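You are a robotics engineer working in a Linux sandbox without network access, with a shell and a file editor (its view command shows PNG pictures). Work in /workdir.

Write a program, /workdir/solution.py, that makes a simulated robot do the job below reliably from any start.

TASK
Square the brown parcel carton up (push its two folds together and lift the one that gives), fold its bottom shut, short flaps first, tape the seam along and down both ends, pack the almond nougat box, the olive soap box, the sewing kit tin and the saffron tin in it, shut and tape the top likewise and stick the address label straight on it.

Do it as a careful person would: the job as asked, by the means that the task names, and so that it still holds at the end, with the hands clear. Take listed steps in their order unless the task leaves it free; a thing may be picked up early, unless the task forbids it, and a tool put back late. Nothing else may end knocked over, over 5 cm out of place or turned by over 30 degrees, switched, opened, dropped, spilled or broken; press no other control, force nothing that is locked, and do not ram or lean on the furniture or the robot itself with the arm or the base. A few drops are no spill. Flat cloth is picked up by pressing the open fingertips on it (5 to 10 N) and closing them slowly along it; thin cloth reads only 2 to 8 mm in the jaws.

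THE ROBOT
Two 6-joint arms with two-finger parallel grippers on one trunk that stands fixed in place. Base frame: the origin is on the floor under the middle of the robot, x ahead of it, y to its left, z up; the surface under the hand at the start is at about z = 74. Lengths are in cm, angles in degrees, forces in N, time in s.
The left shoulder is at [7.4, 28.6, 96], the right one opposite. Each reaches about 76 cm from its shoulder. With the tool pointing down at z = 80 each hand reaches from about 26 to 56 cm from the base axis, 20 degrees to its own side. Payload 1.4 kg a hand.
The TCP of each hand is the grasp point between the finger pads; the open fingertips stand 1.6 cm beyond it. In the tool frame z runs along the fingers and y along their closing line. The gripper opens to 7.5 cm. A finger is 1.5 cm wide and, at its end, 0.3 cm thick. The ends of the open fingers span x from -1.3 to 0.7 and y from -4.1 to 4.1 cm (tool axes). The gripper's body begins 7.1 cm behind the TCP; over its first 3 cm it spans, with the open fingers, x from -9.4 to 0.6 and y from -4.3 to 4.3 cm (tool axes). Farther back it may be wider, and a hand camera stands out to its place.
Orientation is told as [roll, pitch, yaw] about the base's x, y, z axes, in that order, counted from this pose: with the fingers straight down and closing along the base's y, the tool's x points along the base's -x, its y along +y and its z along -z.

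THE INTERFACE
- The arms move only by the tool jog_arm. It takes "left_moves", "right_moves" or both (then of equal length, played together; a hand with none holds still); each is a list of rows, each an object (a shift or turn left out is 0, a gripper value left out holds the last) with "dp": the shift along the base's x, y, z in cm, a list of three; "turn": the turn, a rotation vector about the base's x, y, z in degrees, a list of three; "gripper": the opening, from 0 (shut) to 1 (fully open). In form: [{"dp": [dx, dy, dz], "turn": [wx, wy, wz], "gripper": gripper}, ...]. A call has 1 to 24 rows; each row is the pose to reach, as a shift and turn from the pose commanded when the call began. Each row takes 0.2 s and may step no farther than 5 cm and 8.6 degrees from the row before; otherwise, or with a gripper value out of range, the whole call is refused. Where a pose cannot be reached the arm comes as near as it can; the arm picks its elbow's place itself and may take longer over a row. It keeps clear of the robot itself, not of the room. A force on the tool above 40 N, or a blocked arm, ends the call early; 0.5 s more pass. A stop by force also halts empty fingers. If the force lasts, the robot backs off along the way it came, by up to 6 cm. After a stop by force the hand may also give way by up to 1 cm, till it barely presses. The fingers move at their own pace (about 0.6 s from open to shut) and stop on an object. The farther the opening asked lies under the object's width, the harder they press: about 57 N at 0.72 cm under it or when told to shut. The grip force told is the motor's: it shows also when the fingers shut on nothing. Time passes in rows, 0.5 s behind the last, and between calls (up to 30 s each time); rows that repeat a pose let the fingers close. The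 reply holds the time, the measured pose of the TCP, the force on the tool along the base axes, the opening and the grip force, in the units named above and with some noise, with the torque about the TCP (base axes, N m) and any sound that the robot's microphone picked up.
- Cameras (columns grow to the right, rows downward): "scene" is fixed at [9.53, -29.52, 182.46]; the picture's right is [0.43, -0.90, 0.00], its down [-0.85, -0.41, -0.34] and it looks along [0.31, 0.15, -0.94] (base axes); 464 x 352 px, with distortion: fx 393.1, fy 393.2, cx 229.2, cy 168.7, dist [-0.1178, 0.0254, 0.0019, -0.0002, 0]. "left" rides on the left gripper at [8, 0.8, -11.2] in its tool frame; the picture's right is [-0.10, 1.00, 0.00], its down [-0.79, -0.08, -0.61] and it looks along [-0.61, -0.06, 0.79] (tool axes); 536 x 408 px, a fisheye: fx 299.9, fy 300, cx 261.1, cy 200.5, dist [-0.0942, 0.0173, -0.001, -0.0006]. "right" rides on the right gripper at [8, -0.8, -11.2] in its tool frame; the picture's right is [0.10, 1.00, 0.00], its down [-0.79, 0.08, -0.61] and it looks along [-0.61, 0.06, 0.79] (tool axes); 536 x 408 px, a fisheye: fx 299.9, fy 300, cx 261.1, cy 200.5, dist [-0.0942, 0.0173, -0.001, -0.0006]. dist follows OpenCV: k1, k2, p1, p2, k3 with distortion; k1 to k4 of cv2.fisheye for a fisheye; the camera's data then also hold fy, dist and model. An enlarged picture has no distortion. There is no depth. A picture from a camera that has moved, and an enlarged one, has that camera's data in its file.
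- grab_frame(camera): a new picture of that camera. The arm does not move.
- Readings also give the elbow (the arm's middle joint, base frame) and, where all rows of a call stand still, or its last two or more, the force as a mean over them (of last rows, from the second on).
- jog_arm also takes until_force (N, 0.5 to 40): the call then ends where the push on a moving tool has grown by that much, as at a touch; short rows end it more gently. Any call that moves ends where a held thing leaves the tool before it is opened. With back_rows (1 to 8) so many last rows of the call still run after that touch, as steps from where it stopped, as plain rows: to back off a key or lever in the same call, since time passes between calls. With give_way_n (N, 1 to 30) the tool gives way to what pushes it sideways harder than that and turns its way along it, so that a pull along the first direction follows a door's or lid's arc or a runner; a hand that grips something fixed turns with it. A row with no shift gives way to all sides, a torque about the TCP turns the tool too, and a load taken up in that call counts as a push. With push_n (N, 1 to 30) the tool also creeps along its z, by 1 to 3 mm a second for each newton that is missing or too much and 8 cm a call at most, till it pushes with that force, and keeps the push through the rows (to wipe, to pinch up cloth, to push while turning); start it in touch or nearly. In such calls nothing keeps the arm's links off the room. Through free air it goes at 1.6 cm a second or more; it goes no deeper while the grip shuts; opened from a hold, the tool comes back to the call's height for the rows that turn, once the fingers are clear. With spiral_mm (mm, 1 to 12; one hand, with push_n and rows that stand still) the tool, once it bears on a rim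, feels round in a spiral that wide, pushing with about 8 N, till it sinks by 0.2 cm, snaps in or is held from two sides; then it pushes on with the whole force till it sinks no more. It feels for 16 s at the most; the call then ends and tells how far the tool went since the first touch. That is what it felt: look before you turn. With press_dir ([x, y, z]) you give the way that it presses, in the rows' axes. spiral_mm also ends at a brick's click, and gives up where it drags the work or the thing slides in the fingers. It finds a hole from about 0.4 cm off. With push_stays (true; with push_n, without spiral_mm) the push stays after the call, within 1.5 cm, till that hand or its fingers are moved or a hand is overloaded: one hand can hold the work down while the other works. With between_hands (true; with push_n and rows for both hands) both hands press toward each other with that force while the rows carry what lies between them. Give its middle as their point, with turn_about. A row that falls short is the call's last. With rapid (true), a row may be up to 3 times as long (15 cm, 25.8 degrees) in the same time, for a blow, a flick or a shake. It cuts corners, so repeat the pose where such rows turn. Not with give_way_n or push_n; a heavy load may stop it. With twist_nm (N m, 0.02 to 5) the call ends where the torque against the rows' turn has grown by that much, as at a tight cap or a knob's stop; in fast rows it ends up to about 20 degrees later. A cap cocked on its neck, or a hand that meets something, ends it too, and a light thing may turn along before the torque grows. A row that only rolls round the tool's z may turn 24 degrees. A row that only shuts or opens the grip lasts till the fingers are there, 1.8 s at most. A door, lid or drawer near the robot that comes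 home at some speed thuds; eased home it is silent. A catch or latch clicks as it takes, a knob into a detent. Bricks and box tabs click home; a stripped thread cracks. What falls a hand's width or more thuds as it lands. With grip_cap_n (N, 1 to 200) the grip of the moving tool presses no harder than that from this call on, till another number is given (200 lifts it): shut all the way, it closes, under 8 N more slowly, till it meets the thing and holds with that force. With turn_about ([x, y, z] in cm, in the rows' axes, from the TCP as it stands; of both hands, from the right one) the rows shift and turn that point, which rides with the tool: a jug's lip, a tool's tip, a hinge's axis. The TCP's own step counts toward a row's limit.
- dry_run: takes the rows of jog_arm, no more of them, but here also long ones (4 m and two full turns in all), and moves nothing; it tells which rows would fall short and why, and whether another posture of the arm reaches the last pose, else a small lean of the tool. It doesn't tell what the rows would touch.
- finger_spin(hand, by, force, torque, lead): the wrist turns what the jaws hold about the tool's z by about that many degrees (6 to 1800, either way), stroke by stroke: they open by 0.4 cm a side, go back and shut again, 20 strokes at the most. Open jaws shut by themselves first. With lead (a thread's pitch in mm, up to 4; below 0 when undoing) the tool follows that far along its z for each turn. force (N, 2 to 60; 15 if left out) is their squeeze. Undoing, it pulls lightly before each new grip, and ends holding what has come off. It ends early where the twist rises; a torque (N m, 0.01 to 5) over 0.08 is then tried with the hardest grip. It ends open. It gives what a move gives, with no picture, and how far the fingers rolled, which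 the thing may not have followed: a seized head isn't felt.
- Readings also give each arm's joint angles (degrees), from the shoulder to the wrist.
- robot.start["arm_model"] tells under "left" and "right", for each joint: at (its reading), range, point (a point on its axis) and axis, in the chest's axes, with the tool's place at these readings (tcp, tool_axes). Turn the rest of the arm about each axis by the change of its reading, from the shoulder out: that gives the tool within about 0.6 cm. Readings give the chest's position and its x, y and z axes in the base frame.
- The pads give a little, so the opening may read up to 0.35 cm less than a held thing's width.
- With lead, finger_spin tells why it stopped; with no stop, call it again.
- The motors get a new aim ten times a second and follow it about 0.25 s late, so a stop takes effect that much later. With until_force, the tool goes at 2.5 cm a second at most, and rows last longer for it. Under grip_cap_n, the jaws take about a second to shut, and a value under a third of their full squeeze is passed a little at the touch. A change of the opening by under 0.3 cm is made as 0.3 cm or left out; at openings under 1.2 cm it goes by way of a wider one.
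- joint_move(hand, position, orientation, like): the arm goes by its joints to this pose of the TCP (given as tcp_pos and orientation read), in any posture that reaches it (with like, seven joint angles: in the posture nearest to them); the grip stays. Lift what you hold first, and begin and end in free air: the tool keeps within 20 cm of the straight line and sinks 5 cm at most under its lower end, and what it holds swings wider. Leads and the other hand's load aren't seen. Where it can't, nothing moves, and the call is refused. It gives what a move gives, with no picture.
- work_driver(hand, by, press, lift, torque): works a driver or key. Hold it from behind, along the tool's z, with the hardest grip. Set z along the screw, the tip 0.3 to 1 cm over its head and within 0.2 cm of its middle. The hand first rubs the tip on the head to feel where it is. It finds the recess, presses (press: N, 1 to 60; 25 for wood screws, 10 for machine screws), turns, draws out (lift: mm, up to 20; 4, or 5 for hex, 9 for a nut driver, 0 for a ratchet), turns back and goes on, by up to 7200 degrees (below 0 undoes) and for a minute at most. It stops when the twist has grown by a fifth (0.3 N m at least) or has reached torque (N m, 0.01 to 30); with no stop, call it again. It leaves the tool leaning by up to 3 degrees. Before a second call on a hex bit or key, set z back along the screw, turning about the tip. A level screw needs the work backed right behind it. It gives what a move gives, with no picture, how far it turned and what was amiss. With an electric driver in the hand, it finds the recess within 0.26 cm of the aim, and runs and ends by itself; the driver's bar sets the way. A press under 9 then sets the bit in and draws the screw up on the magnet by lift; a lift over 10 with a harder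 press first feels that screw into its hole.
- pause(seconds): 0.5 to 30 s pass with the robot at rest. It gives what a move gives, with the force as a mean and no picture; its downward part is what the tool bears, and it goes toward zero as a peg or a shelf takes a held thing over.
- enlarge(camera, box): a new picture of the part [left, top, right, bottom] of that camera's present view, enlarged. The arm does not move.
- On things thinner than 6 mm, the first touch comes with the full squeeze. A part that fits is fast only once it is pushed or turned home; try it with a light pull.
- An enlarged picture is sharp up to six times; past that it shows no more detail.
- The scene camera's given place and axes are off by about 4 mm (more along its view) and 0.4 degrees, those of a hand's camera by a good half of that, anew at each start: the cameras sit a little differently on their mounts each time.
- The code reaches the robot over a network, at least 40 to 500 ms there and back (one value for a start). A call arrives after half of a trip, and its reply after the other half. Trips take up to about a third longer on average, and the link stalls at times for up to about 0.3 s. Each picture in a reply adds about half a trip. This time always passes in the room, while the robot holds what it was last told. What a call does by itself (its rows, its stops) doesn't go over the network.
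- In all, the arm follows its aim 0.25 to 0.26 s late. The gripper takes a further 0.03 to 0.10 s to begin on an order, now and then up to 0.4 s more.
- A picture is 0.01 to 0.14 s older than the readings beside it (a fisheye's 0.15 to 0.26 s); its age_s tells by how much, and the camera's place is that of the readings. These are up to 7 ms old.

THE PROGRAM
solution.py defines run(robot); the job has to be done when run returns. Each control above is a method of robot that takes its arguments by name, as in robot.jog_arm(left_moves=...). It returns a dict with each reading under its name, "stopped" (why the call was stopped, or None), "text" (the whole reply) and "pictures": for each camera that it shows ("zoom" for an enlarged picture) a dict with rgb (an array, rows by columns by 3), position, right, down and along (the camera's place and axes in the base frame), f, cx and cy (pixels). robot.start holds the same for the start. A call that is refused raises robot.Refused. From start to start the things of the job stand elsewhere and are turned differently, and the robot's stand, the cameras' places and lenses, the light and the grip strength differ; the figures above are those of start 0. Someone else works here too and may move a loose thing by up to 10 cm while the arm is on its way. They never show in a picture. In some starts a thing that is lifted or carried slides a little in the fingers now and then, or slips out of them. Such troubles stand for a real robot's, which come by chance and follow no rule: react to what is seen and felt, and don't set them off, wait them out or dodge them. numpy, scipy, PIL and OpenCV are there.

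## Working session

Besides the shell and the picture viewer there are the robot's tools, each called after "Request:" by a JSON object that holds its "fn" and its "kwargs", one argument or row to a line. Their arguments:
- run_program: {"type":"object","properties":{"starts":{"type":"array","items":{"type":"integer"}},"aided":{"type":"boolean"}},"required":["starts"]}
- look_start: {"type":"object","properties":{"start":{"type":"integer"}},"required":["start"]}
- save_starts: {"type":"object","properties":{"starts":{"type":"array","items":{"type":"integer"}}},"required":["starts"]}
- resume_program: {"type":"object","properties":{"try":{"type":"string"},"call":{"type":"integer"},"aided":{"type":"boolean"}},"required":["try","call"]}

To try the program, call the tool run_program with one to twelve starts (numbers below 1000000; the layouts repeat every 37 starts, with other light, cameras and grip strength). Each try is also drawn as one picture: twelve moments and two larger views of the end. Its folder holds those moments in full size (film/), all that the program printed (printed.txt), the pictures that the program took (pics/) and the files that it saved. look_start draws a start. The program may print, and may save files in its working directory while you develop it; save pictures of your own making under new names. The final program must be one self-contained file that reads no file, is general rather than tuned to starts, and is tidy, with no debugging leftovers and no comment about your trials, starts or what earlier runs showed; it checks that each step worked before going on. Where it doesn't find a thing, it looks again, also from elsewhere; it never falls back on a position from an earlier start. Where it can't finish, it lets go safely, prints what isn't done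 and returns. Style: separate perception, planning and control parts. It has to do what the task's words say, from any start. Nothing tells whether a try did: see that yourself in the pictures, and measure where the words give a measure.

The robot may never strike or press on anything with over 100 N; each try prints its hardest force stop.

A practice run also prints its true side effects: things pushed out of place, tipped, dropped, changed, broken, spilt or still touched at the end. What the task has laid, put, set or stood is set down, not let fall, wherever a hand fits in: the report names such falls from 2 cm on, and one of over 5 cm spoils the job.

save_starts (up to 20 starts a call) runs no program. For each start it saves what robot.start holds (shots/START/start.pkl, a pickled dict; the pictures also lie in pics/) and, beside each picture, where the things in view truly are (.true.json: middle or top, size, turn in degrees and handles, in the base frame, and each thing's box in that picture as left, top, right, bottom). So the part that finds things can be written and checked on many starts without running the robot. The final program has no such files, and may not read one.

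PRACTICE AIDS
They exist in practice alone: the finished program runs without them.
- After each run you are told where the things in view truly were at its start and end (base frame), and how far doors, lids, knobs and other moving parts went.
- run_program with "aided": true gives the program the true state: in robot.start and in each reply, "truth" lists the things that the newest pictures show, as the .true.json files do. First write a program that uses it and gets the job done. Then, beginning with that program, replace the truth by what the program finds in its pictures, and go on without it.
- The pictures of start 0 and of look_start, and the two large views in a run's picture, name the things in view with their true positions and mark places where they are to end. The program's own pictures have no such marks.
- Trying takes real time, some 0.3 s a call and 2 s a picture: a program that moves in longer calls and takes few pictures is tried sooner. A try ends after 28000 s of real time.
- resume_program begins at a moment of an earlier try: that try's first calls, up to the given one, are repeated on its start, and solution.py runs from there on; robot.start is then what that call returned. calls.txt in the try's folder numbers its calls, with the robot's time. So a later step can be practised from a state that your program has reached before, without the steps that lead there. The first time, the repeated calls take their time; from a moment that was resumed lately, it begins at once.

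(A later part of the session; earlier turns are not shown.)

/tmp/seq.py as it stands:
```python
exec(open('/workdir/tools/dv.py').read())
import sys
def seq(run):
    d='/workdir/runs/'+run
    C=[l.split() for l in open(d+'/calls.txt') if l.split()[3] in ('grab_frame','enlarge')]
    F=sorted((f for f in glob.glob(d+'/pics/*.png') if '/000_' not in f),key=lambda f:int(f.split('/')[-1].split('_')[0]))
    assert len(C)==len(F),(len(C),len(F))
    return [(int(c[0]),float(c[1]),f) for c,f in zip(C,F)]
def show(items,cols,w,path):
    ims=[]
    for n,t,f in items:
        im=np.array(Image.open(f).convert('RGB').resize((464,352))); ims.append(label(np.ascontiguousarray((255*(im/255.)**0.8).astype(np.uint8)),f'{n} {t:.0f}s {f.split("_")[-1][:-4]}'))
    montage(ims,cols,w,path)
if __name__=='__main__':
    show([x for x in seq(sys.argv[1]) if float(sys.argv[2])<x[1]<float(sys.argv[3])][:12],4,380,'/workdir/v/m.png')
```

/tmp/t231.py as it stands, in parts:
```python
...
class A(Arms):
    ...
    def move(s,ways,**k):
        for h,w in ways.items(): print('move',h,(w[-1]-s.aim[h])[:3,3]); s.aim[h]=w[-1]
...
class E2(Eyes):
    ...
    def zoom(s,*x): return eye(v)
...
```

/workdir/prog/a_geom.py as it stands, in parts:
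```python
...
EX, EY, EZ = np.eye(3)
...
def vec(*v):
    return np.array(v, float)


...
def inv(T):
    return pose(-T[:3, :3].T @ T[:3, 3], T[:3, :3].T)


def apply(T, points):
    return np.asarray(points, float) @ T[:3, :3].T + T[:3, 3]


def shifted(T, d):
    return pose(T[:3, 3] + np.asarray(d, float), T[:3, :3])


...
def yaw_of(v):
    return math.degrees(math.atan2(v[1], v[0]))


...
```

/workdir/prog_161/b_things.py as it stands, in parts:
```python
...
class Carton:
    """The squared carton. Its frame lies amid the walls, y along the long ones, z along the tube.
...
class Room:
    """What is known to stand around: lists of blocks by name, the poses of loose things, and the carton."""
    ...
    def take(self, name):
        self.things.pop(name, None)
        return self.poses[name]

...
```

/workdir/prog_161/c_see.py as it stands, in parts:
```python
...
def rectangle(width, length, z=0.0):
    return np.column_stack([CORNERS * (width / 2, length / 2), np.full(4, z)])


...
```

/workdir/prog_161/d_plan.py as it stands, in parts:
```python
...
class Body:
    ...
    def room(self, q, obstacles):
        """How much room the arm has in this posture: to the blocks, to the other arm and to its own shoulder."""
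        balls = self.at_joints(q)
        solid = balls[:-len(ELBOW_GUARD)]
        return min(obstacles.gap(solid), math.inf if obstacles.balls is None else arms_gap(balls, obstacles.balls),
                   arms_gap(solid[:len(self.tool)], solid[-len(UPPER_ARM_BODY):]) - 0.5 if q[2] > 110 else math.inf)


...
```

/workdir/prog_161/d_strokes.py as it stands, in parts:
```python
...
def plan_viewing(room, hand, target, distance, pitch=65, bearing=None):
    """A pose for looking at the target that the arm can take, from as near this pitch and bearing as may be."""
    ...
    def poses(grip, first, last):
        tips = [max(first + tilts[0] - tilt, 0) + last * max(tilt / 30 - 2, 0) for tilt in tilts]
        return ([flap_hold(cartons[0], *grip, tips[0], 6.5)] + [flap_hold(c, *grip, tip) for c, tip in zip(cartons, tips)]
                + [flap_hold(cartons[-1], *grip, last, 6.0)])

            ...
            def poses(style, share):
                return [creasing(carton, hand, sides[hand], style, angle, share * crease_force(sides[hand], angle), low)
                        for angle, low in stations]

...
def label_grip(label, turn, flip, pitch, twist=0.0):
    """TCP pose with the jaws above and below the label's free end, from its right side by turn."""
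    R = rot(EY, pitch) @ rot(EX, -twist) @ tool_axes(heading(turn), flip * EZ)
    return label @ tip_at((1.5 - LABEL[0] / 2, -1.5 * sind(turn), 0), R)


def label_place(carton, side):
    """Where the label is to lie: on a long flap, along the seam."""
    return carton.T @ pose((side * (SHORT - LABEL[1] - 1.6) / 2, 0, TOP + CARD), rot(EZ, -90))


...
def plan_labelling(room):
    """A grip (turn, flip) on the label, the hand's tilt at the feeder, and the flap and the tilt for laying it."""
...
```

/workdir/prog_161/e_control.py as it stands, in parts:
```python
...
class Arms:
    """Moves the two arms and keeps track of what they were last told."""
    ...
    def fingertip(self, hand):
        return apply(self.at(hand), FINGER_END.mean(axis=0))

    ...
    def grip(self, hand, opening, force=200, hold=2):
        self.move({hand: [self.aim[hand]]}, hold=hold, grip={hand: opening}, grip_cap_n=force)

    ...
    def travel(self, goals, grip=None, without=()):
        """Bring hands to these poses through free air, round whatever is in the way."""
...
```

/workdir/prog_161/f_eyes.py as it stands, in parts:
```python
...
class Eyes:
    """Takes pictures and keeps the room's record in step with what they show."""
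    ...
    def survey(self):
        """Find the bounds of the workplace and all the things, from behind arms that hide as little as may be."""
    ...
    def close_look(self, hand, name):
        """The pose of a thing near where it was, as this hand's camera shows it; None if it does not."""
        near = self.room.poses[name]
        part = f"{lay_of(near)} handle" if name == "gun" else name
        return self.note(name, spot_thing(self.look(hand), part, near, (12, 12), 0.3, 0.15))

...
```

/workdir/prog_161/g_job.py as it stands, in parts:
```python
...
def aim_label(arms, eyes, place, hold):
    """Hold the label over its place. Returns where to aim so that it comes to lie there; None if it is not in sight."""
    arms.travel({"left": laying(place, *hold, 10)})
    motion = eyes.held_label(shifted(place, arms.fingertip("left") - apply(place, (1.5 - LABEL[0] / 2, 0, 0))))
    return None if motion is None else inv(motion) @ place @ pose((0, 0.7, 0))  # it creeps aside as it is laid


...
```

```bash
cd /workdir; export OMP_NUM_THREADS=1 OPENBLAS_NUM_THREADS=1; ls runs/161_start305 runs/161_start305/film; sed -n 428,450p runs/161_start305/calls.txt | cut -c1-260; echo; sed -n 425,450p runs/161_start319/calls.txt | cut -c1-200; sed -n 95,150p prog/b_things.py; cat runs/161_start305/printed.txt | tail
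```

```text
runs/161_start305:
calls.txt
film
film.png
pics
printed.txt
solution.py

runs/161_start305/film:
00_0s.png
01_32s.png
02_69s.png
03_106s.png
04_184s.png
05_274s.png
06_439s.png
07_605s.png
08_797s.png
09_935s.png
10_1092s.png
11_1272s.png
428 1175.6 s jog_arm
429 1181.0 s jog_arm
430 1181.8 s jog_arm
431 1183.8 s jog_arm
432 1188.0 s jog_arm
433 1188.1 s enlarge
434 1192.6 s jog_arm
435 1192.7 s grab_frame
436 1198.5 s jog_arm
437 1199.6 s jog_arm
438 1201.4 s jog_arm
439 1203.4 s jog_arm
440 1207.4 s jog_arm
441 1212.2 s jog_arm
442 1212.2 s enlarge
443 1218.0 s jog_arm
444 1223.3 s jog_arm
445 1224.3 s jog_arm
446 1227.3 s jog_arm
447 1228.7 s jog_arm
448 1232.7 s jog_arm
449 1237.9 s jog_arm
450 1243.3 s jog_arm

425 1339.2 s enlarge
426 1346.8 s jog_arm
427 1348.9 s jog_arm
428 1354.7 s jog_arm
429 1355.8 s jog_arm
430 1358.1 s jog_arm
431 1362.7 s jog_arm
432 1363.1 s enlarge
433 1368.0 s jog_arm
434 1368.4 s grab_frame
435 1373.6 s jog_arm
436 1375.7 s jog_arm
437 1378.0 s jog_arm
438 1382.3 s jog_arm
439 1388.1 s jog_arm
440 1390.0 s jog_arm
441 1390.4 s enlarge
442 1396.9 s jog_arm
443 1402.6 s jog_arm
444 1403.7 s jog_arm
445 1407.0 s jog_arm
446 1408.9 s jog_arm
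447 1413.4 s jog_arm
448 1419.2 s jog_arm
449 1422.6 s jog_arm
450 1428.3 s jog_arm


# A good's frame lies in its middle, y along its length.
NOUGAT, SOAP, SEWING, SAFFRON = "almond nougat box", "olive soap box", "sewing kit tin", "saffron tin"
GOODS = {NOUGAT: (5.0, 12.5, 2.6), SOAP: (5.4, 8.5, 3.4), SEWING: (5.6, 9.2, 2.4), SAFFRON: (4.6, 6.6, 2.4)}

# The label's frame lies in its middle, x along its length away from the end that overhangs the feeder.
LABEL, FEEDER_HEIGHT = vec(11.4, 7.6), 7.5


def drooping_label(droop):
    """The label as strips, from where it is pinched, 1.5 cm from its end. Its far end hangs down by this angle."""
    lengths, slopes = np.r_[1.5, np.full(4, (LABEL[0] - 1.5) / 4)], np.radians(droop * vec(0, 0.33, 0.75, 0.95, 1))
    steps = lengths[:, None] * np.column_stack([np.cos(slopes), 0 * slopes, -np.sin(slopes)])
    spine, side = np.cumsum([-1.5 * EX, *steps], axis=0), LABEL[1] / 2 * EY
    return np.stack([spine[:-1] - side, spine[1:] - side, spine[1:] + side, spine[:-1] + side], axis=1)


def feeder_blocks(label):
    return [block(label @ pose((2.7, 0, -FEEDER_HEIGHT / 2 - 0.1)), (11.8, 12, FEEDER_HEIGHT))]


LEAFLET_LEAN = 32.0


def leaflet_blocks(foot, end):
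    """The leaflets that lean back behind the work, from the left end of their foot on to the right."""
    return [block(pose((foot, end - 50, TABLE), rot(EY, LEAFLET_LEAN)) @ pose((5, 0, 15.5)), (10, 100, 31.5))]


TRUNK_FRONT = 17.0


class Room:
    """What is known to stand around: lists of blocks by name, the poses of loose things, and the carton."""

    def __init__(self):
        self.things = {"table": [span((17, -120, 60), (120, 80, TABLE))],
                       "trunk": [span((-20, -52, 60), (TRUNK_FRONT, 52, 86)), span((-20, -5, 60), (0.7, 5, 170))],
                       "wall": [span((-40, 42, 60), (120, 90, 170))]}
        self.poses, self.carton, self.near_edge = {}, None, 17.0
        self.gun_home, self.gun_fell = None, False

    def put(self, name, T):
        self.poses[name] = T
        self.things[name] = ([block(T, GOODS[name])] if name in GOODS else gun_blocks(T) if name == "gun" else
                             feeder_blocks(T) if name == "label" else [block(T, (WALL + 2 * FLAP, FLAT, 2))])

    def take(self, name):
        self.things.pop(name, None)
        return self.poses[name]

    def blocks(self, without=()):
        found = [b for name, blocks in self.things.items() if name not in without for b in blocks]
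        if self.carton is not None and "carton" not in without:
            found += self.carton.blocks(without)
The parcel is packed, taped and labelled.
```

```bash
cd /workdir; export OMP_NUM_THREADS=1 OPENBLAS_NUM_THREADS=1; cat > /tmp/s1.py <<'E'
exec(open('/tmp/seq.py').read().split("if __name__")[0])
a=seq('161_start305')[-7:]; b=seq('161_start319')[-7:]
print([(x[0],x[2][-18:]) for x in a],[(x[0],x[2][-18:]) for x in b])
show(a[-6:]+b[-6:],3,560,'/workdir/v/m.png')
E
python /tmp/s1.py
```

```text
[(423, 'pics/477_right.png'), (426, '/pics/480_zoom.png'), (433, '/pics/487_zoom.png'), (435, '/pics/489_left.png'), (442, '/pics/497_zoom.png'), (457, '/pics/512_zoom.png'), (458, '/pics/513_zoom.png')] [(422, 'pics/479_right.png'), (425, '/pics/482_zoom.png'), (432, '/pics/490_zoom.png'), (434, '/pics/492_left.png'), (441, '/pics/499_zoom.png'), (457, '/pics/516_zoom.png'), (458, '/pics/517_zoom.png')]
```

View /workdir/v/m.png

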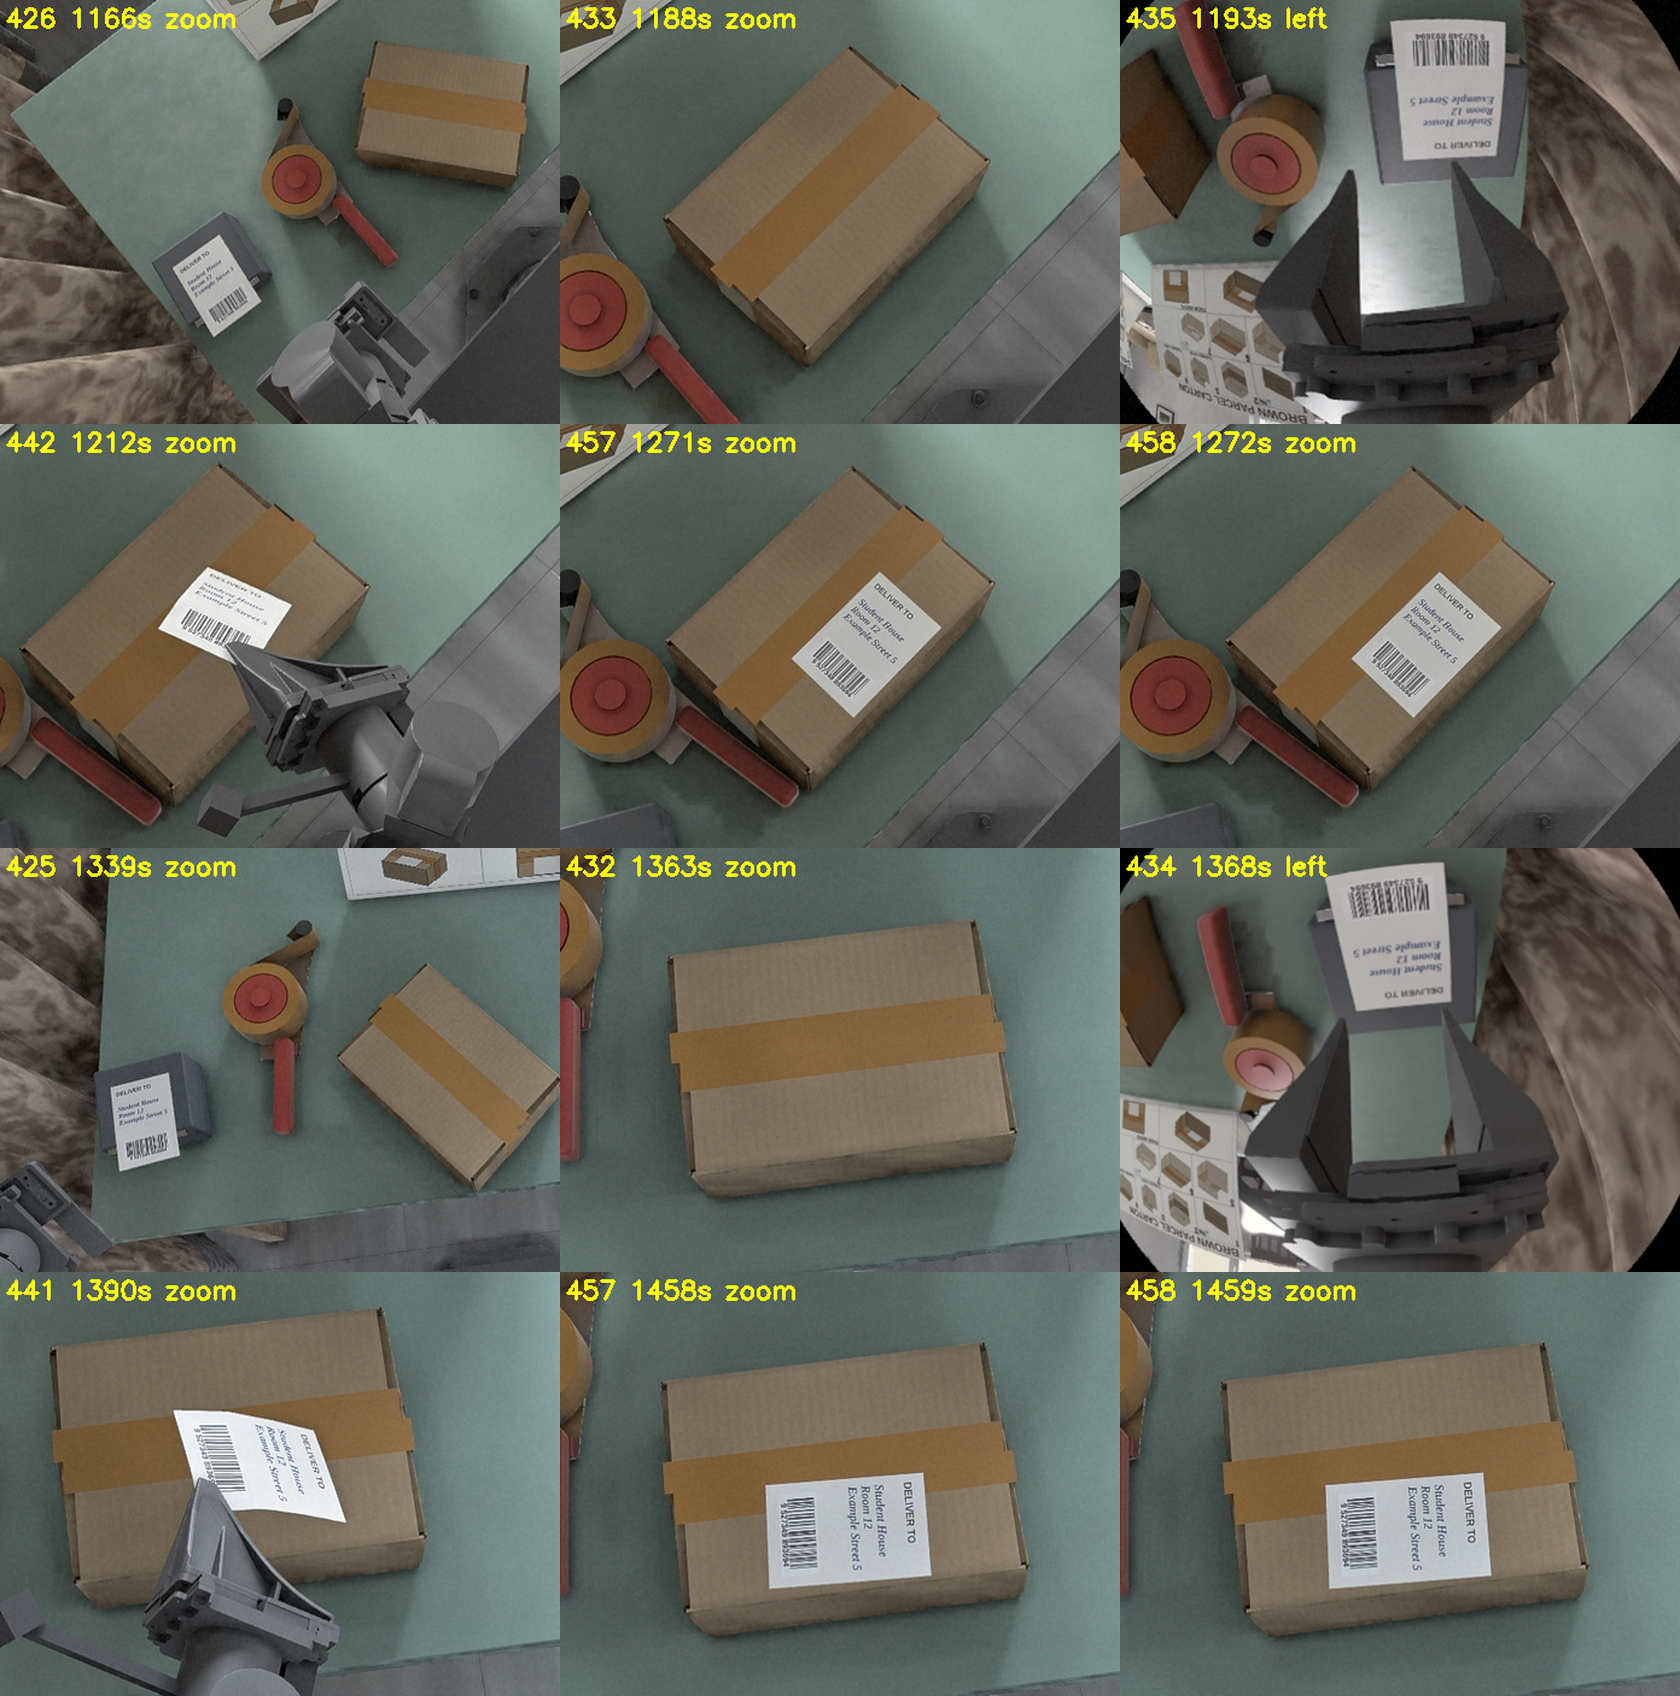

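```bash
cd /workdir; cat prog/h_main.py build.sh dev/log.py; grep -n "class Carton" -A32 prog/b_things.py; sed -n 78,100p prog/f_eyes.py; grep -n "    def " prog/f_eyes.py prog/e_control.py; grep -n "def held_label" -A22 prog/f_eyes.py;  grep -n "def shows" -A14 prog/f_eyes.py
```

```text
def let_go(arms, eyes):
    """Leave things safely: put down what is held, open the hands and withdraw them."""
    if arms.weight["left"] and arms.holds("left", HANDLE_WIDTH):
        back_off(arms)
        return_gun(arms, eyes, UPRIGHT_GRIP)
    for hand in HANDS:
        if arms.held[hand] is not None:
            arms.move({hand: [shifted(arms.at(hand), (TABLE + 2 - arms.at(hand)[2, 3]) * EZ)]}, step=1.5, until_force=12)
        arms.grip(hand, min(arms.opening(hand) + 2, 7.5))
        arms.carrying(hand)
    back_off(arms)
    arms.park()


def run(robot):
    arms = Arms(robot, Room())
    eyes = Eyes(arms)
    for done, (_, step) in enumerate(STEPS):
        try:
            step(arms, eyes)
        except Exception as trouble:
            print(f"Stopped: {trouble}. Not done:", "; ".join(what for what, _ in STEPS[done:]))
                let_go(arms, eyes)
            return
    print("The parcel is packed, taped and labelled.")
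#!/bin/bash
# build.sh [extra dev files...] ; stdin is put before the dev files
cd /workdir; cat prog/[a-h]_*.py - "$@" > solution.py; python3 -m py_compile solution.py


# ---- development only: logging, truth, resuming ----
import pickle, traceback, time as _time
np.set_printoptions(suppress=True, linewidth=200, precision=2)
_LOG = open('log.txt', 'w')
def log(*a):
    print(*a, file=_LOG, flush=True)
def room_state(r):
    c = r.carton
    return dict(things=dict(r.things), poses=dict(r.poses), gun_home=r.gun_home, gun_fell=r.gun_fell, near_edge=r.near_edge, carton=None if c is None else (c.place.copy(), dict(c.upper), c.lower, c.skew))
def set_room(r, s):
    r.things, r.poses, r.near_edge = dict(s['things']), dict(s['poses']), s['near_edge']
    r.gun_home = s.get('gun_home'); r.gun_fell = s.get('gun_fell', False)
    r.carton = None if s['carton'] is None else Carton(*s['carton'])
def phase():
    st = [f.name for f in traceback.extract_stack()]
    return '/'.join([f for f in st if f not in ('<module>', 'call', 'play', 'move', 'grip', '<lambda>', 'run', '__init__', 'phase', '_run_module_as_main', 'outer', 'rep_carton', '<listcomp>', '_run_code')][-2:])
_Arms = Arms
class Arms(_Arms):
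    def __init__(self, robot, room):
        super().__init__(robot, room)
        self.heard = []; self.n = 0; self.views = []; self.pics = []; self.trace = []
        self.T = {}; self.merge()
    def force(self, hand):
        return vec(*self.state[hand + "_ft_force"])
    def merge(self):
        self.T.update(self.truth())
    def call(self, name, **k):
        r = super().call(name, **k); self.n += 1
        self.heard += [sound.strip() for sound in (r.get("heard") or "").split(",") if sound.strip()]
        if r.get('pictures'): self.pics.append((self.n, list(r['pictures'])[0]))
        if r.get('heard') and r['heard'].replace('rip', '').strip(', '): log('  HEARD', self.n, phase(), r['heard'])
        if r.get('stopped'): log('  STOP', self.n, phase(), r['stopped'][:110])
        for key in r:
            if 'out of reach' in key: log('  SHORT', self.n, phase(), key[:5], r[key][:110])
        return r
    def play(self, rows, grip=None, **o):
        s = super().play(rows, grip, **o)
        self.trace.append(dict(n=self.n, phase=phase(), t=self.state['time_s'], aim=dict(self.aim), at={h: self.at(h) for h in HANDS}, F={h: self.force(h) for h in HANDS},
                               opening={h: self.opening(h) for h in HANDS}, heard=list(self.heard), room=room_state(self.room), held=dict(self.held), weight=dict(self.weight)))
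        return s
    def truth(self):
        return {t["name"].replace("brown parcel carton ", ""): t for t in self.state.get("truth", [])}
    def record(self, tag, **ctx):
        self.views.append(dict(tag=tag, n=self.n, pics=self.pics, truth=self.truth(), at={h: self.at(h) for h in HANDS}, opening={h: self.opening(h) for h in HANDS}, room=room_state(self.room), **ctx))
        self.pics = []
    def dump(self):
        pickle.dump(self.views, open('views.pkl', 'wb')); pickle.dump(self.trace, open('trace.pkl', 'wb'))
_route = route
def route(body, A, B, obstacles):
    nodes, lack = _route(body, A, B, obstacles)
    if lack > 1.0: log('  route lacks', body.hand, phase(), round(lack, 1), len(nodes))
    return nodes, lack

def true_carton(T, old):
    """(place, corner, upper angles, lower angles) from the truth."""
    walls = [t for k, t in T.items() if k.endswith('wall')]
    F = [(k, vec(*t['pivot']), vec(*t['axis']), t['now']) for k, t in T.items() if k.endswith('flap')]
    if not F: return old.place, 90, {}, {}, -1, 0
    if walls: ax = vec(*walls[0]['axis'])
    else: ax = old.T[:3, 2]
    tilt = math.degrees(math.asin(min(1, abs(ax[2]))))
    model = Carton((*old.place[:3], 90 if tilt > 45 else 0), old.upper, old.lower)
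    for it in range(3):
        pairs = []
        for k, p, a, now in F:
            short = k.split()[0] in ('left', 'right')
            c = [(np.linalg.norm(model.flap_frame(s, 0, e)[:3, 3] - p), s, e) for s in (('left', 'right') if short else ('near', 'far')) for e in (1, -1)]
            _, s, e = min(c); pairs.append((s, e, p, a, now))
        if tilt > 45: dy = np.mean([wrap(yaw_of(a) - yaw_of(model.flap_frame(s, 0, e)[:3, 1]), 180) for s, e, p, a, now in pairs])
        else: dy = wrap(yaw_of(ax) - model.yaw, 180)
        model = model.moved(model.place + (0, 0, dy, 0))
        d = np.mean([p - model.flap_frame(s, 0, e)[:3, 3] for s, e, p, a, now in pairs], axis=0)
        model = model.moved(model.place + (d[0], d[1], 0, 0))
    w = (T.get('left wall') or T.get('right wall') or {}).get('now', 90)
    if tilt < 45 and 'inside' in T and not old.lower:
        c = T['inside']; p = np.r_[c['top'][:2], 0] + 4.5 * heading(model.yaw) - 8.6 * cosd(w) * heading(model.yaw + 90)
        if np.linalg.norm(p[:2] - model.place[:2]) < 3: model = model.moved((*p[:2], model.yaw, 0))
    return model.place, w, {s: round(now) for s, e, p, a, now in pairs if e == 1}, {s: round(now) for s, e, p, a, now in pairs if e == -1}, round(tilt), round(d[2], 1)
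def true_gun(T, Y):
    t = T['red tape gun']; c = vec(*t['centre']); m = vec(*t['handles'][0]); d = c - m
    n = unit(np.cross(d, Y)); X = rot(n, -math.degrees(math.atan2(1.7, 9.4))) @ unit(d)
    return pose(c, np.column_stack([X, np.cross(n, X), n]))
def true_pose(T, name):
    if name == 'flat':
        c = T['inside']; yaw = c['yaw'] + 90
        return level(*(np.r_[c['top'][:2], 74] + 4.5 * heading(yaw) - 8.5 * heading(yaw + 90)), wrap(yaw, 180))
    t = T[{'gun': 'red tape gun', 'label': 'address label'}.get(name, name)]
    return level(*t['centre'], t['yaw'] + 90 * (name == 'label'))
def rollrep(a, tag, grip=None):
    a.look('scene'); T = a.truth(); s = ''; a.pics.pop()
    tc = true_carton(T, a.room.carton); C = a.room.carton if tc is None else a.room.carton.moved(tc[0])
    if 'red tape gun' in T:
        G = inv(C.T) @ true_gun(T, a.at('left')[:3, 1]); r = apply(G, ROLLER)
        s = f's {-r[1]:.1f} n {r[0]:.1f} z {r[2] - TOP:.1f} g {math.degrees(math.asin(G[1, 0])):.0f} side {math.degrees(math.asin(G[0, 0])):.0f}'
    if grip is not None:
        G = inv(a.room.carton.T) @ a.at('left') @ inv(grip); r = apply(G, ROLLER)
        s += f' | read s {-r[1]:.1f} n {r[0]:.1f} z {r[2] - TOP:.1f} g {math.degrees(math.asin(G[1, 0])):.0f} side {math.degrees(math.asin(G[0, 0])):.0f}'
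    log(f'  [{a.n}]', tag, s, '| box', None if tc is None else np.round(tc[0] - a.room.carton.place, 1)[:3], None if tc is None else [tc[2].get(k) for k in ('near', 'far')], *a.heard)
if globals().get('ROLLREP', False):
    _roll = Taping.roll
    def roll(self, stations, **o):
        r = _roll(self, stations, **o); rollrep(self.arms, str(tuple(round(float(v), 1) for v in stations[-1])), self.grip); return r
    Taping.roll = roll

CAL = []; _cal = calibrate_arms
def calibrate_arms(views, flat):
    r = _cal(views, flat); CAL.append((len(r[-1]), round(float(np.median(r[-1])), 2))); return r
def r1(v): return np.round(np.asarray(v, float), 1).tolist()
def off_true(a, name, T):
    try: t = true_pose(a.truth(), name)
    except KeyError: return 'no truth'
    return f'err {r1((T - t)[:3, 3])} {wrap(yaw_of(T[:3, 0]) - yaw_of(t[:3, 0]), 360 if name == "gun" else 180):.0f}'
def watch(method, report):
    inner = getattr(Eyes, method)
    def outer(self, *args, **k):
        a = self.arms; before = dict(room=room_state(a.room), mounts=dict(self.mounts), bias=dict(BIAS), greys=dict(self.greys)); t0 = _time.process_time(); result = 'RAISED'
        try:
            result = inner(self, *args, **k); return result
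        finally:
            keep = [x for x in args if not isinstance(x, Camera)]
            a.record(method, args=keep, result=None if isinstance(result, Camera) else result, before=before, phase=phase())
            try: text = result if isinstance(result, str) else report(a, self, before, result, *keep)
            except Exception as e: text = 'report failed ' + repr(e)
            if text is not None: log(f'  [{a.n}]', method, text, *([f'cpu {dt:.0f}'] if (dt := _time.process_time() - t0) > 8 else []))
    outer.__name__ = method; setattr(Eyes, method, outer)
def rep_carton(a, e, before, result, *hands):
    new, old = a.room.carton, Carton(*before['room']['carton'])
    place, w, up, low, tilt, dz = true_carton(a.truth(), new)
    return f'{phase().split("/")[0]} {r1(new.place)} moved {r1((new.place - old.place)[:3])} err {r1((new.place - place)[:3])} corner {90 - new.skew:.0f}/{w} tilt {tilt} dz {dz} {up} {low if new.lower else ""}'
def rep_grip(a, e, before, g, *args):
    T = a.truth(); s = f'{r1(g[:3, 3])} {rotvec(g[:3, :3])[1]:.1f}'
    if 'red tape gun' not in T: return s
    tool = a.at('left'); G = true_gun(T, tool[:3, 1]); t = inv(G) @ tool
    return s + f' true {r1(t[:3, 3])} {rotvec(t[:3, :3])[1]:.1f} roller err {r1(apply(tool @ inv(g), ROLLER) - apply(G, ROLLER))}'
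def rep_roller(a, e, before, seen, grip, *args):
    T = a.truth(); tool = a.at('left'); C = inv(a.room.carton.T)[:3, :3]; read = apply(tool @ inv(grip), ROLLER)
    if 'red tape gun' not in T: return 'no truth ' + ('None' if seen is None else f'{r1(C @ (seen - read))}')
    true = apply(true_gun(T, tool[:3, 1]), ROLLER)
    return f'read err {r1(C @ (read - true))} seen err ' + ('None' if seen is None else f'{r1(C @ (seen - true))}') + f' true n {apply(inv(a.room.carton.T), true)[0]:.1f}'
def rep_packed(a, e, before, result, name):
    T, C = a.truth(), inv(a.room.carton.T)
    return f'{result} ' + str([(k.split()[1], r1(apply(C, T[k]['centre'])), T[k].get('tilt')) for k in GOODS if k in T and k not in a.room.things])
def rep_stuck(a, e, before, result, place):
    t = a.truth().get('address label'); C = a.room.carton
    return ('None' if result is None else f'{r1(apply(inv(C.T), result[:3, 3]))} {wrap(yaw_of(result[:3, 0]) - C.yaw, 90):.0f}') + ('' if not t else f" true {r1(apply(inv(C.T), t['centre']))} {wrap(t['yaw'] - C.yaw, 90):.0f} tilt {t['tilt']}")
seen_rep = lambda name: lambda a, e, before, T, *args: (n := name or args[-1]).split()[min(1, n.count(' '))] + (' UNSEEN' if T is None else f' {r1(T[:2, 3])} {yaw_of(T[:3, 0]):.0f} ' + off_true(a, n, T))
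watch('find', seen_rep(None)); watch('flat', seen_rep('flat')); watch('close_look', seen_rep(None))
watch('calibrate', lambda a, e, *x: f"{[r1(BIAS[h][:6]) for h in HANDS]} flat {off_true(a, 'flat', a.room.poses['flat'])} scene {r1(apply(e.mounts['scene'], (42, 0, 74)) - (42, 0, 74))} {CAL}"); watch('bounds', lambda a, e, *x: f'edge {a.room.near_edge:.1f} leaflet {r1(a.room.things["leaflet"][0][0][:2, 3])}')
watch('goods', lambda a, e, *x: f'clutter {len(a.room.things["clutter"])}')
watch('carton', rep_carton); watch('gun_grip', rep_grip); watch('sight_roller', rep_roller); watch('flat_stays', lambda a, e, b, r: str(r)); watch('packed', rep_packed); watch('stuck_label', rep_stuck)
watch('gun_hangs', lambda a, e, b, r, g: None if r else 'False')
for m in ('flaps_stay', 'shows', 'bottom_up', 'taped', 'astray'): watch(m, lambda a, e, before, result, *args: f'{args} {result}')
watch('seam_covered', lambda a, e, b, r, close: f'close={close} {r}')
if globals().get('BOTH'):
    _sc, _fs = Eyes.seam_covered, Eyes.flaps_stay
    def seam_covered(self, close):
        r = _sc(self, close)
        if r and not close: _sc(self, True)
        return r
    def flaps_stay(self, sides, usual):
        r = _fs(self, sides, usual); keep = self.arms.room.carton
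        self.carton(loose=sides, close=True); got = [int(self.room.carton.upper[s]) for s in sides]
        log('  close flaps', sides, got, min(got) > usual - 17); self.room.carton = keep
        return r
    Eyes.seam_covered, Eyes.flaps_stay = seam_covered, flaps_stay
watch('held_label', lambda a, e, before, M, near: 'None' if M is None else f'{r1((M @ near - near)[:3, 3])} {r1(rotvec(M[:3, :3]))}')

def run(robot):
    arms = Arms(robot, Room()); eyes = Eyes(arms); first, last = 0, globals().get('LAST', 99); snaps = {}
    R = globals().get('RESUME')
    if R:
        first, arms.n, arms.aim, arms.rests = R['step'], R['n'], R['aim'], R['rests']; set_room(arms.room, R['room']); eyes.__dict__.update(R['eyes']); BIAS.update(R['bias'])
    try:
        for i, (what, step) in list(enumerate(STEPS))[first:last + 1]:
            snaps[i] = dict(step=i, n=arms.n, aim=dict(arms.aim), rests=dict(arms.rests), room=room_state(arms.room), eyes={k: v for k, v in eyes.__dict__.items() if k in ('mounts', 'greys')}, bias=dict(BIAS))
            pickle.dump(snaps, open('snaps.pkl', 'wb'))
            log(f'== {i} {what} [{arms.n}] t{arms.state["time_s"]:.0f}')
            step(arms, eyes); arms.dump()
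        i += 1
        snaps[i] = dict(step=i, n=arms.n, aim=dict(arms.aim), rests=dict(arms.rests), room=room_state(arms.room), eyes={k: v for k, v in eyes.__dict__.items() if k in ('mounts', 'greys')}, bias=dict(BIAS))
        pickle.dump(snaps, open('snaps.pkl', 'wb'))
        log(f'== done [{arms.n}] t{arms.state["time_s"]:.0f}')
    except Exception as e:
        log('FAILED', arms.n, repr(e), ' < '.join(f'{f.name}:{f.lineno}' for f in traceback.extract_tb(e.__traceback__)[::-1])); print('FAILED', what, repr(e))
        if isinstance(e, (Failure, robot.Refused)) and globals().get('LETGO'): let_go(arms, eyes)
    arms.dump()
32:class Carton:
33-    """The squared carton. Its frame lies amid the walls, y along the long ones, z along the tube.
34-
35-    place is (x, y, yaw, tilt): at tilt 0 it lies with its +z end to the robot, at 90 it stands.
36-    upper and lower hold how far the flaps at its +z and -z ends are folded in (90: shut),
37-    skew by how much the tube falls short of square."""
38-
39-    def __init__(self, place, upper=0.0, lower=0.0, skew=0.0):
40-        self.place, self.lower, self.skew = vec(*place), lower, skew
41-        self.upper = dict(upper) if isinstance(upper, dict) else dict.fromkeys(SIDES, upper)
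42-        x, y, self.yaw, tilt = self.place
43-        height = (SHORT + CARD) / 2 * cosd(tilt) + (TOP if lower else WALL / 2 + FLAP) * sind(tilt)
44-        self.T = pose((x, y, TABLE + height), rot(EZ, self.yaw) @ rot(EY, tilt - 90))
45-
46-    def moved(self, place):
47-        return Carton(place, self.upper, self.lower, self.skew)
48-
49-    def folded(self, **angles):
50-        return Carton(self.place, {**self.upper, **angles}, self.lower, self.skew)
51-
52-    def shut(self):
53-        return Carton(self.place, 90, self.lower)
54-
55-    def outward(self, side):
56-        return self.T[:3, :3] @ SIDES[side][0]
57-
58-    def flap_frame(self, side, angle, end=1):
59-        """Frame on a flap's crease: z along the flap, x out of its outer face."""
60-        out, across = SIDES[side]
61-        x, z = out * cosd(angle) + end * EZ * sind(angle), end * EZ * cosd(angle) - out * sind(angle)
62-        axes, shear = np.column_stack([x, np.cross(z, x), z]), rot(EZ, -self.skew)
63-        if side in ("near", "far"):
64-            return self.T @ pose(shear @ out * across / 2 + end * EZ * TOP, axes)
        beside = room.poses["gun"][1, 3] if "gun" in room.poses else 22
        room.near_edge, foot, end = find_bounds(camera, beside)
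        room.things["leaflet"] = leaflet_blocks(foot, end)
        room.things["wall"] = [span((-40, beside + 25, 60), (120, 100, 170))]

    def survey(self):
        """Find the bounds of the workplace and all the things, from behind arms that hide as little as may be."""
        arms, room = self.arms, self.room
        for name in ("gun", "label"):
            self.note(name, spot_thing(self.scene, name, *self.haunt(name)))
        self.bounds(self.scene)
        arms.rests = {hand: plan_rest(room, hand, self.scene.T[:3, 3]) for hand in HANDS}
        arms.park()
        self.find("flat")
        self.calibrate()
        whole = self.look("scene")
        self.find("gun")
        self.bounds(whole)
        self.find("label")
        self.goods(GOODS)

    def goods(self, names):
        """Find these goods, and whatever else stands among them."""
prog/f_eyes.py:15:    def __init__(self, arms):
prog/f_eyes.py:20:    def prepared(self, camera, name):
prog/f_eyes.py:33:    def look(self, name):
prog/f_eyes.py:36:    def zoom(self, points, spare):
prog/f_eyes.py:42:    def look_at(self, hand, target, distance, *view):
prog/f_eyes.py:46:    def note(self, name, T):
prog/f_eyes.py:53:    def haunt(self, name):
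prog/f_eyes.py:59:    def find(self, name, camera=None):
prog/f_eyes.py:76:    def bounds(self, camera):
prog/f_eyes.py:83:    def survey(self):
prog/f_eyes.py:99:    def goods(self, names):
prog/f_eyes.py:108:    def calibrate(self):
prog/f_eyes.py:131:    def flat(self):
prog/f_eyes.py:139:    def flat_stays(self):
prog/f_eyes.py:149:    def shows(self, name):
prog/f_eyes.py:154:    def close_look(self, hand, name):
prog/f_eyes.py:162:    def carton(self, *hands, loose=(), close=False):
prog/f_eyes.py:182:    def flaps_stay(self, sides, usual):
prog/f_eyes.py:193:    def bottom_up(self, camera):
prog/f_eyes.py:201:    def seam_covered(self, close):
prog/f_eyes.py:207:    def taped(self):
prog/f_eyes.py:217:    def packed(self, name):
prog/f_eyes.py:222:    def astray(self, name):
prog/f_eyes.py:236:    def gun_grip(self, grip, swing):
prog/f_eyes.py:243:    def gun_hangs(self, grip):
prog/f_eyes.py:248:    def sight_roller(self, grip, swing, height=None):
prog/f_eyes.py:255:    def held_label(self, near):
prog/f_eyes.py:263:    def stuck_label(self, place):
prog/e_control.py:19:    def __init__(self, robot, room):
prog/e_control.py:28:    def reading(self, hand):
prog/e_control.py:32:    def at(self, hand):
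prog/e_control.py:35:    def allow_for(self, biases):
prog/e_control.py:40:    def fingertip(self, hand):
prog/e_control.py:43:    def span(self):
prog/e_control.py:46:    def opening(self, hand):
prog/e_control.py:49:    def body(self, hand, opening=None, tips=True):
prog/e_control.py:52:    def balls(self, hand):
prog/e_control.py:55:    def call(self, name, **arguments):
prog/e_control.py:60:    def look(self, camera):
prog/e_control.py:63:    def enlarge(self, camera, box):
prog/e_control.py:66:    def wait(self, seconds):
prog/e_control.py:71:    def bearing(self, hand, T, loads=()):
prog/e_control.py:76:    def play(self, rows, grip=None, **options):
prog/e_control.py:93:    def move(self, ways, step=3.0, turn=6.0, hold=1, grip=None, **options):
prog/e_control.py:106:    def grip(self, hand, opening, force=200, hold=2):
prog/e_control.py:109:    def holds(self, hand, width):
prog/e_control.py:113:    def carrying(self, hand, balls=None, weight=None):
prog/e_control.py:117:    def park(self, *hands):
prog/e_control.py:122:    def make_way(self, hand, poses):
prog/e_control.py:128:    def travel(self, goals, grip=None, without=()):
prog/e_control.py:142:    def part(self, hands):
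prog/e_control.py:150:    def true_up(self, goals):
prog/e_control.py:159:    def schedule(self, goals, grip, without):
255:    def held_label(self, near):
256-        """The motion from this level pose to the label's in the hand; None if it is not in sight."""
257-        across = self.arms.at("left")[:3, 1]
258-        motion, share, contrast = find_held_label(self.zoom(apply(near, rectangle(22, 22, -3)), 6), near, across)
259-        if share < 0.75:
260-            motion, share, contrast = find_held_label(self.look_at("right", near[:3, 3] - 3 * EZ, 30), near, across)
261-        return motion if share > 0.5 and contrast > 0.45 else None
262-
263-    def stuck_label(self, place):
264-        """The label's pose on the parcel, near this one; None if no camera shows it there."""
265-        for attempt in range(2):
266-            camera = self.look_at("right", place[:3, 3], 28) if attempt else self.zoom(outline(self.room.carton)[:, :3], 14)
267-            seen, share, contrast = fit_thing(camera, "stuck", place)
268-            if share > 0.5 and contrast > 0.45 and apart(place, seen)[0] < 3.5:
269-                return seen
270-        return None
149:    def shows(self, name):
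150-        """Whether the scene camera still shows a thing where it was."""
151-        near = self.room.poses[name]
152-        return spot_thing(self.zoom(apply(near, rectangle(24, 24)), 4), name, near, (4, 4)) is not None
153-
154-    def close_look(self, hand, name):
155-        """The pose of a thing near where it was, as this hand's camera shows it; None if it does not."""
156-        near = self.room.poses[name]
157-        part = f"{lay_of(near)} handle" if name == "gun" else name
158-        return self.note(name, spot_thing(self.look(hand), part, near, (12, 12), 0.3, 0.15))
159-
160-    # The carton
161-
162-    def carton(self, *hands, loose=(), close=False):
163-        """Park the hands (both, if none is named) and find the carton: first from afar, unless a close look is asked for
```

```bash
cd /workdir; cat > dev/peel.py <<'E'


def run(robot):
    np.set_printoptions(suppress=True, precision=1)
    arms = Arms(robot, Room()); eyes = Eyes(arms); room = arms.room
    eyes.goods = lambda names: None
    eyes.survey()
    room.take("flat"); room.carton = Carton((36, 0, 0, 90), 90, 90)
    arms.travel({"left": plan_viewing(room, "left", room.poses["label"][:3, 3], 22)}, grip={"left": 4.5})
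    eyes.close_look("left", "label")
    label = room.poses["label"]
    grip, tilt, (side, *lay) = plan_labelling(room)
    print("label", label[:3, 3], round(yaw_of(label[:3, 0])), grip, tilt)
    pinch = shifted(label_grip(label, *grip, *tilt), 0.9 * EZ)
    def rep(tag, pic=True):
        s = ""
        if pic:
            eyes.zoom(apply(label, rectangle(34, 34)), 4)
            T = {t["name"]: t for t in arms.state.get("truth", [])}
            s = [(k[:14], np.round(t.get("centre", t.get("top")), 1).tolist(), t.get("yaw")) for k, t in T.items() if "label" in k or "feeder" in k]
        print(tag, apply(inv(label), arms.fingertip("left")), vec(*arms.state["left_ft_force"]), s)
    arms.travel({"left": shifted(pinch, -4 * label[:3, 0])})
    arms.move({"left": [pinch]}, step=1, hold=2)
    arms.grip("left", 0, 200, hold=4); rep("pinched")
    for part in PEEL:
        arms.move({"left": [shifted(pinch, up * EZ + on * label[:3, 0]) for up, on in part]}, step=0.8); rep("peel")
    place, hold = label_place(room.carton, side), (*grip, *lay)
    aim = aim_label(arms, eyes, place, hold); rep("over")
    print("aim", None if aim is None else (aim - place)[:3, 3])
E
echo "PEEL=[((1.5,-1),(5,-1)),((11,0),)]" | ./build.sh dev/peel.py
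```

```text
(no output)
```

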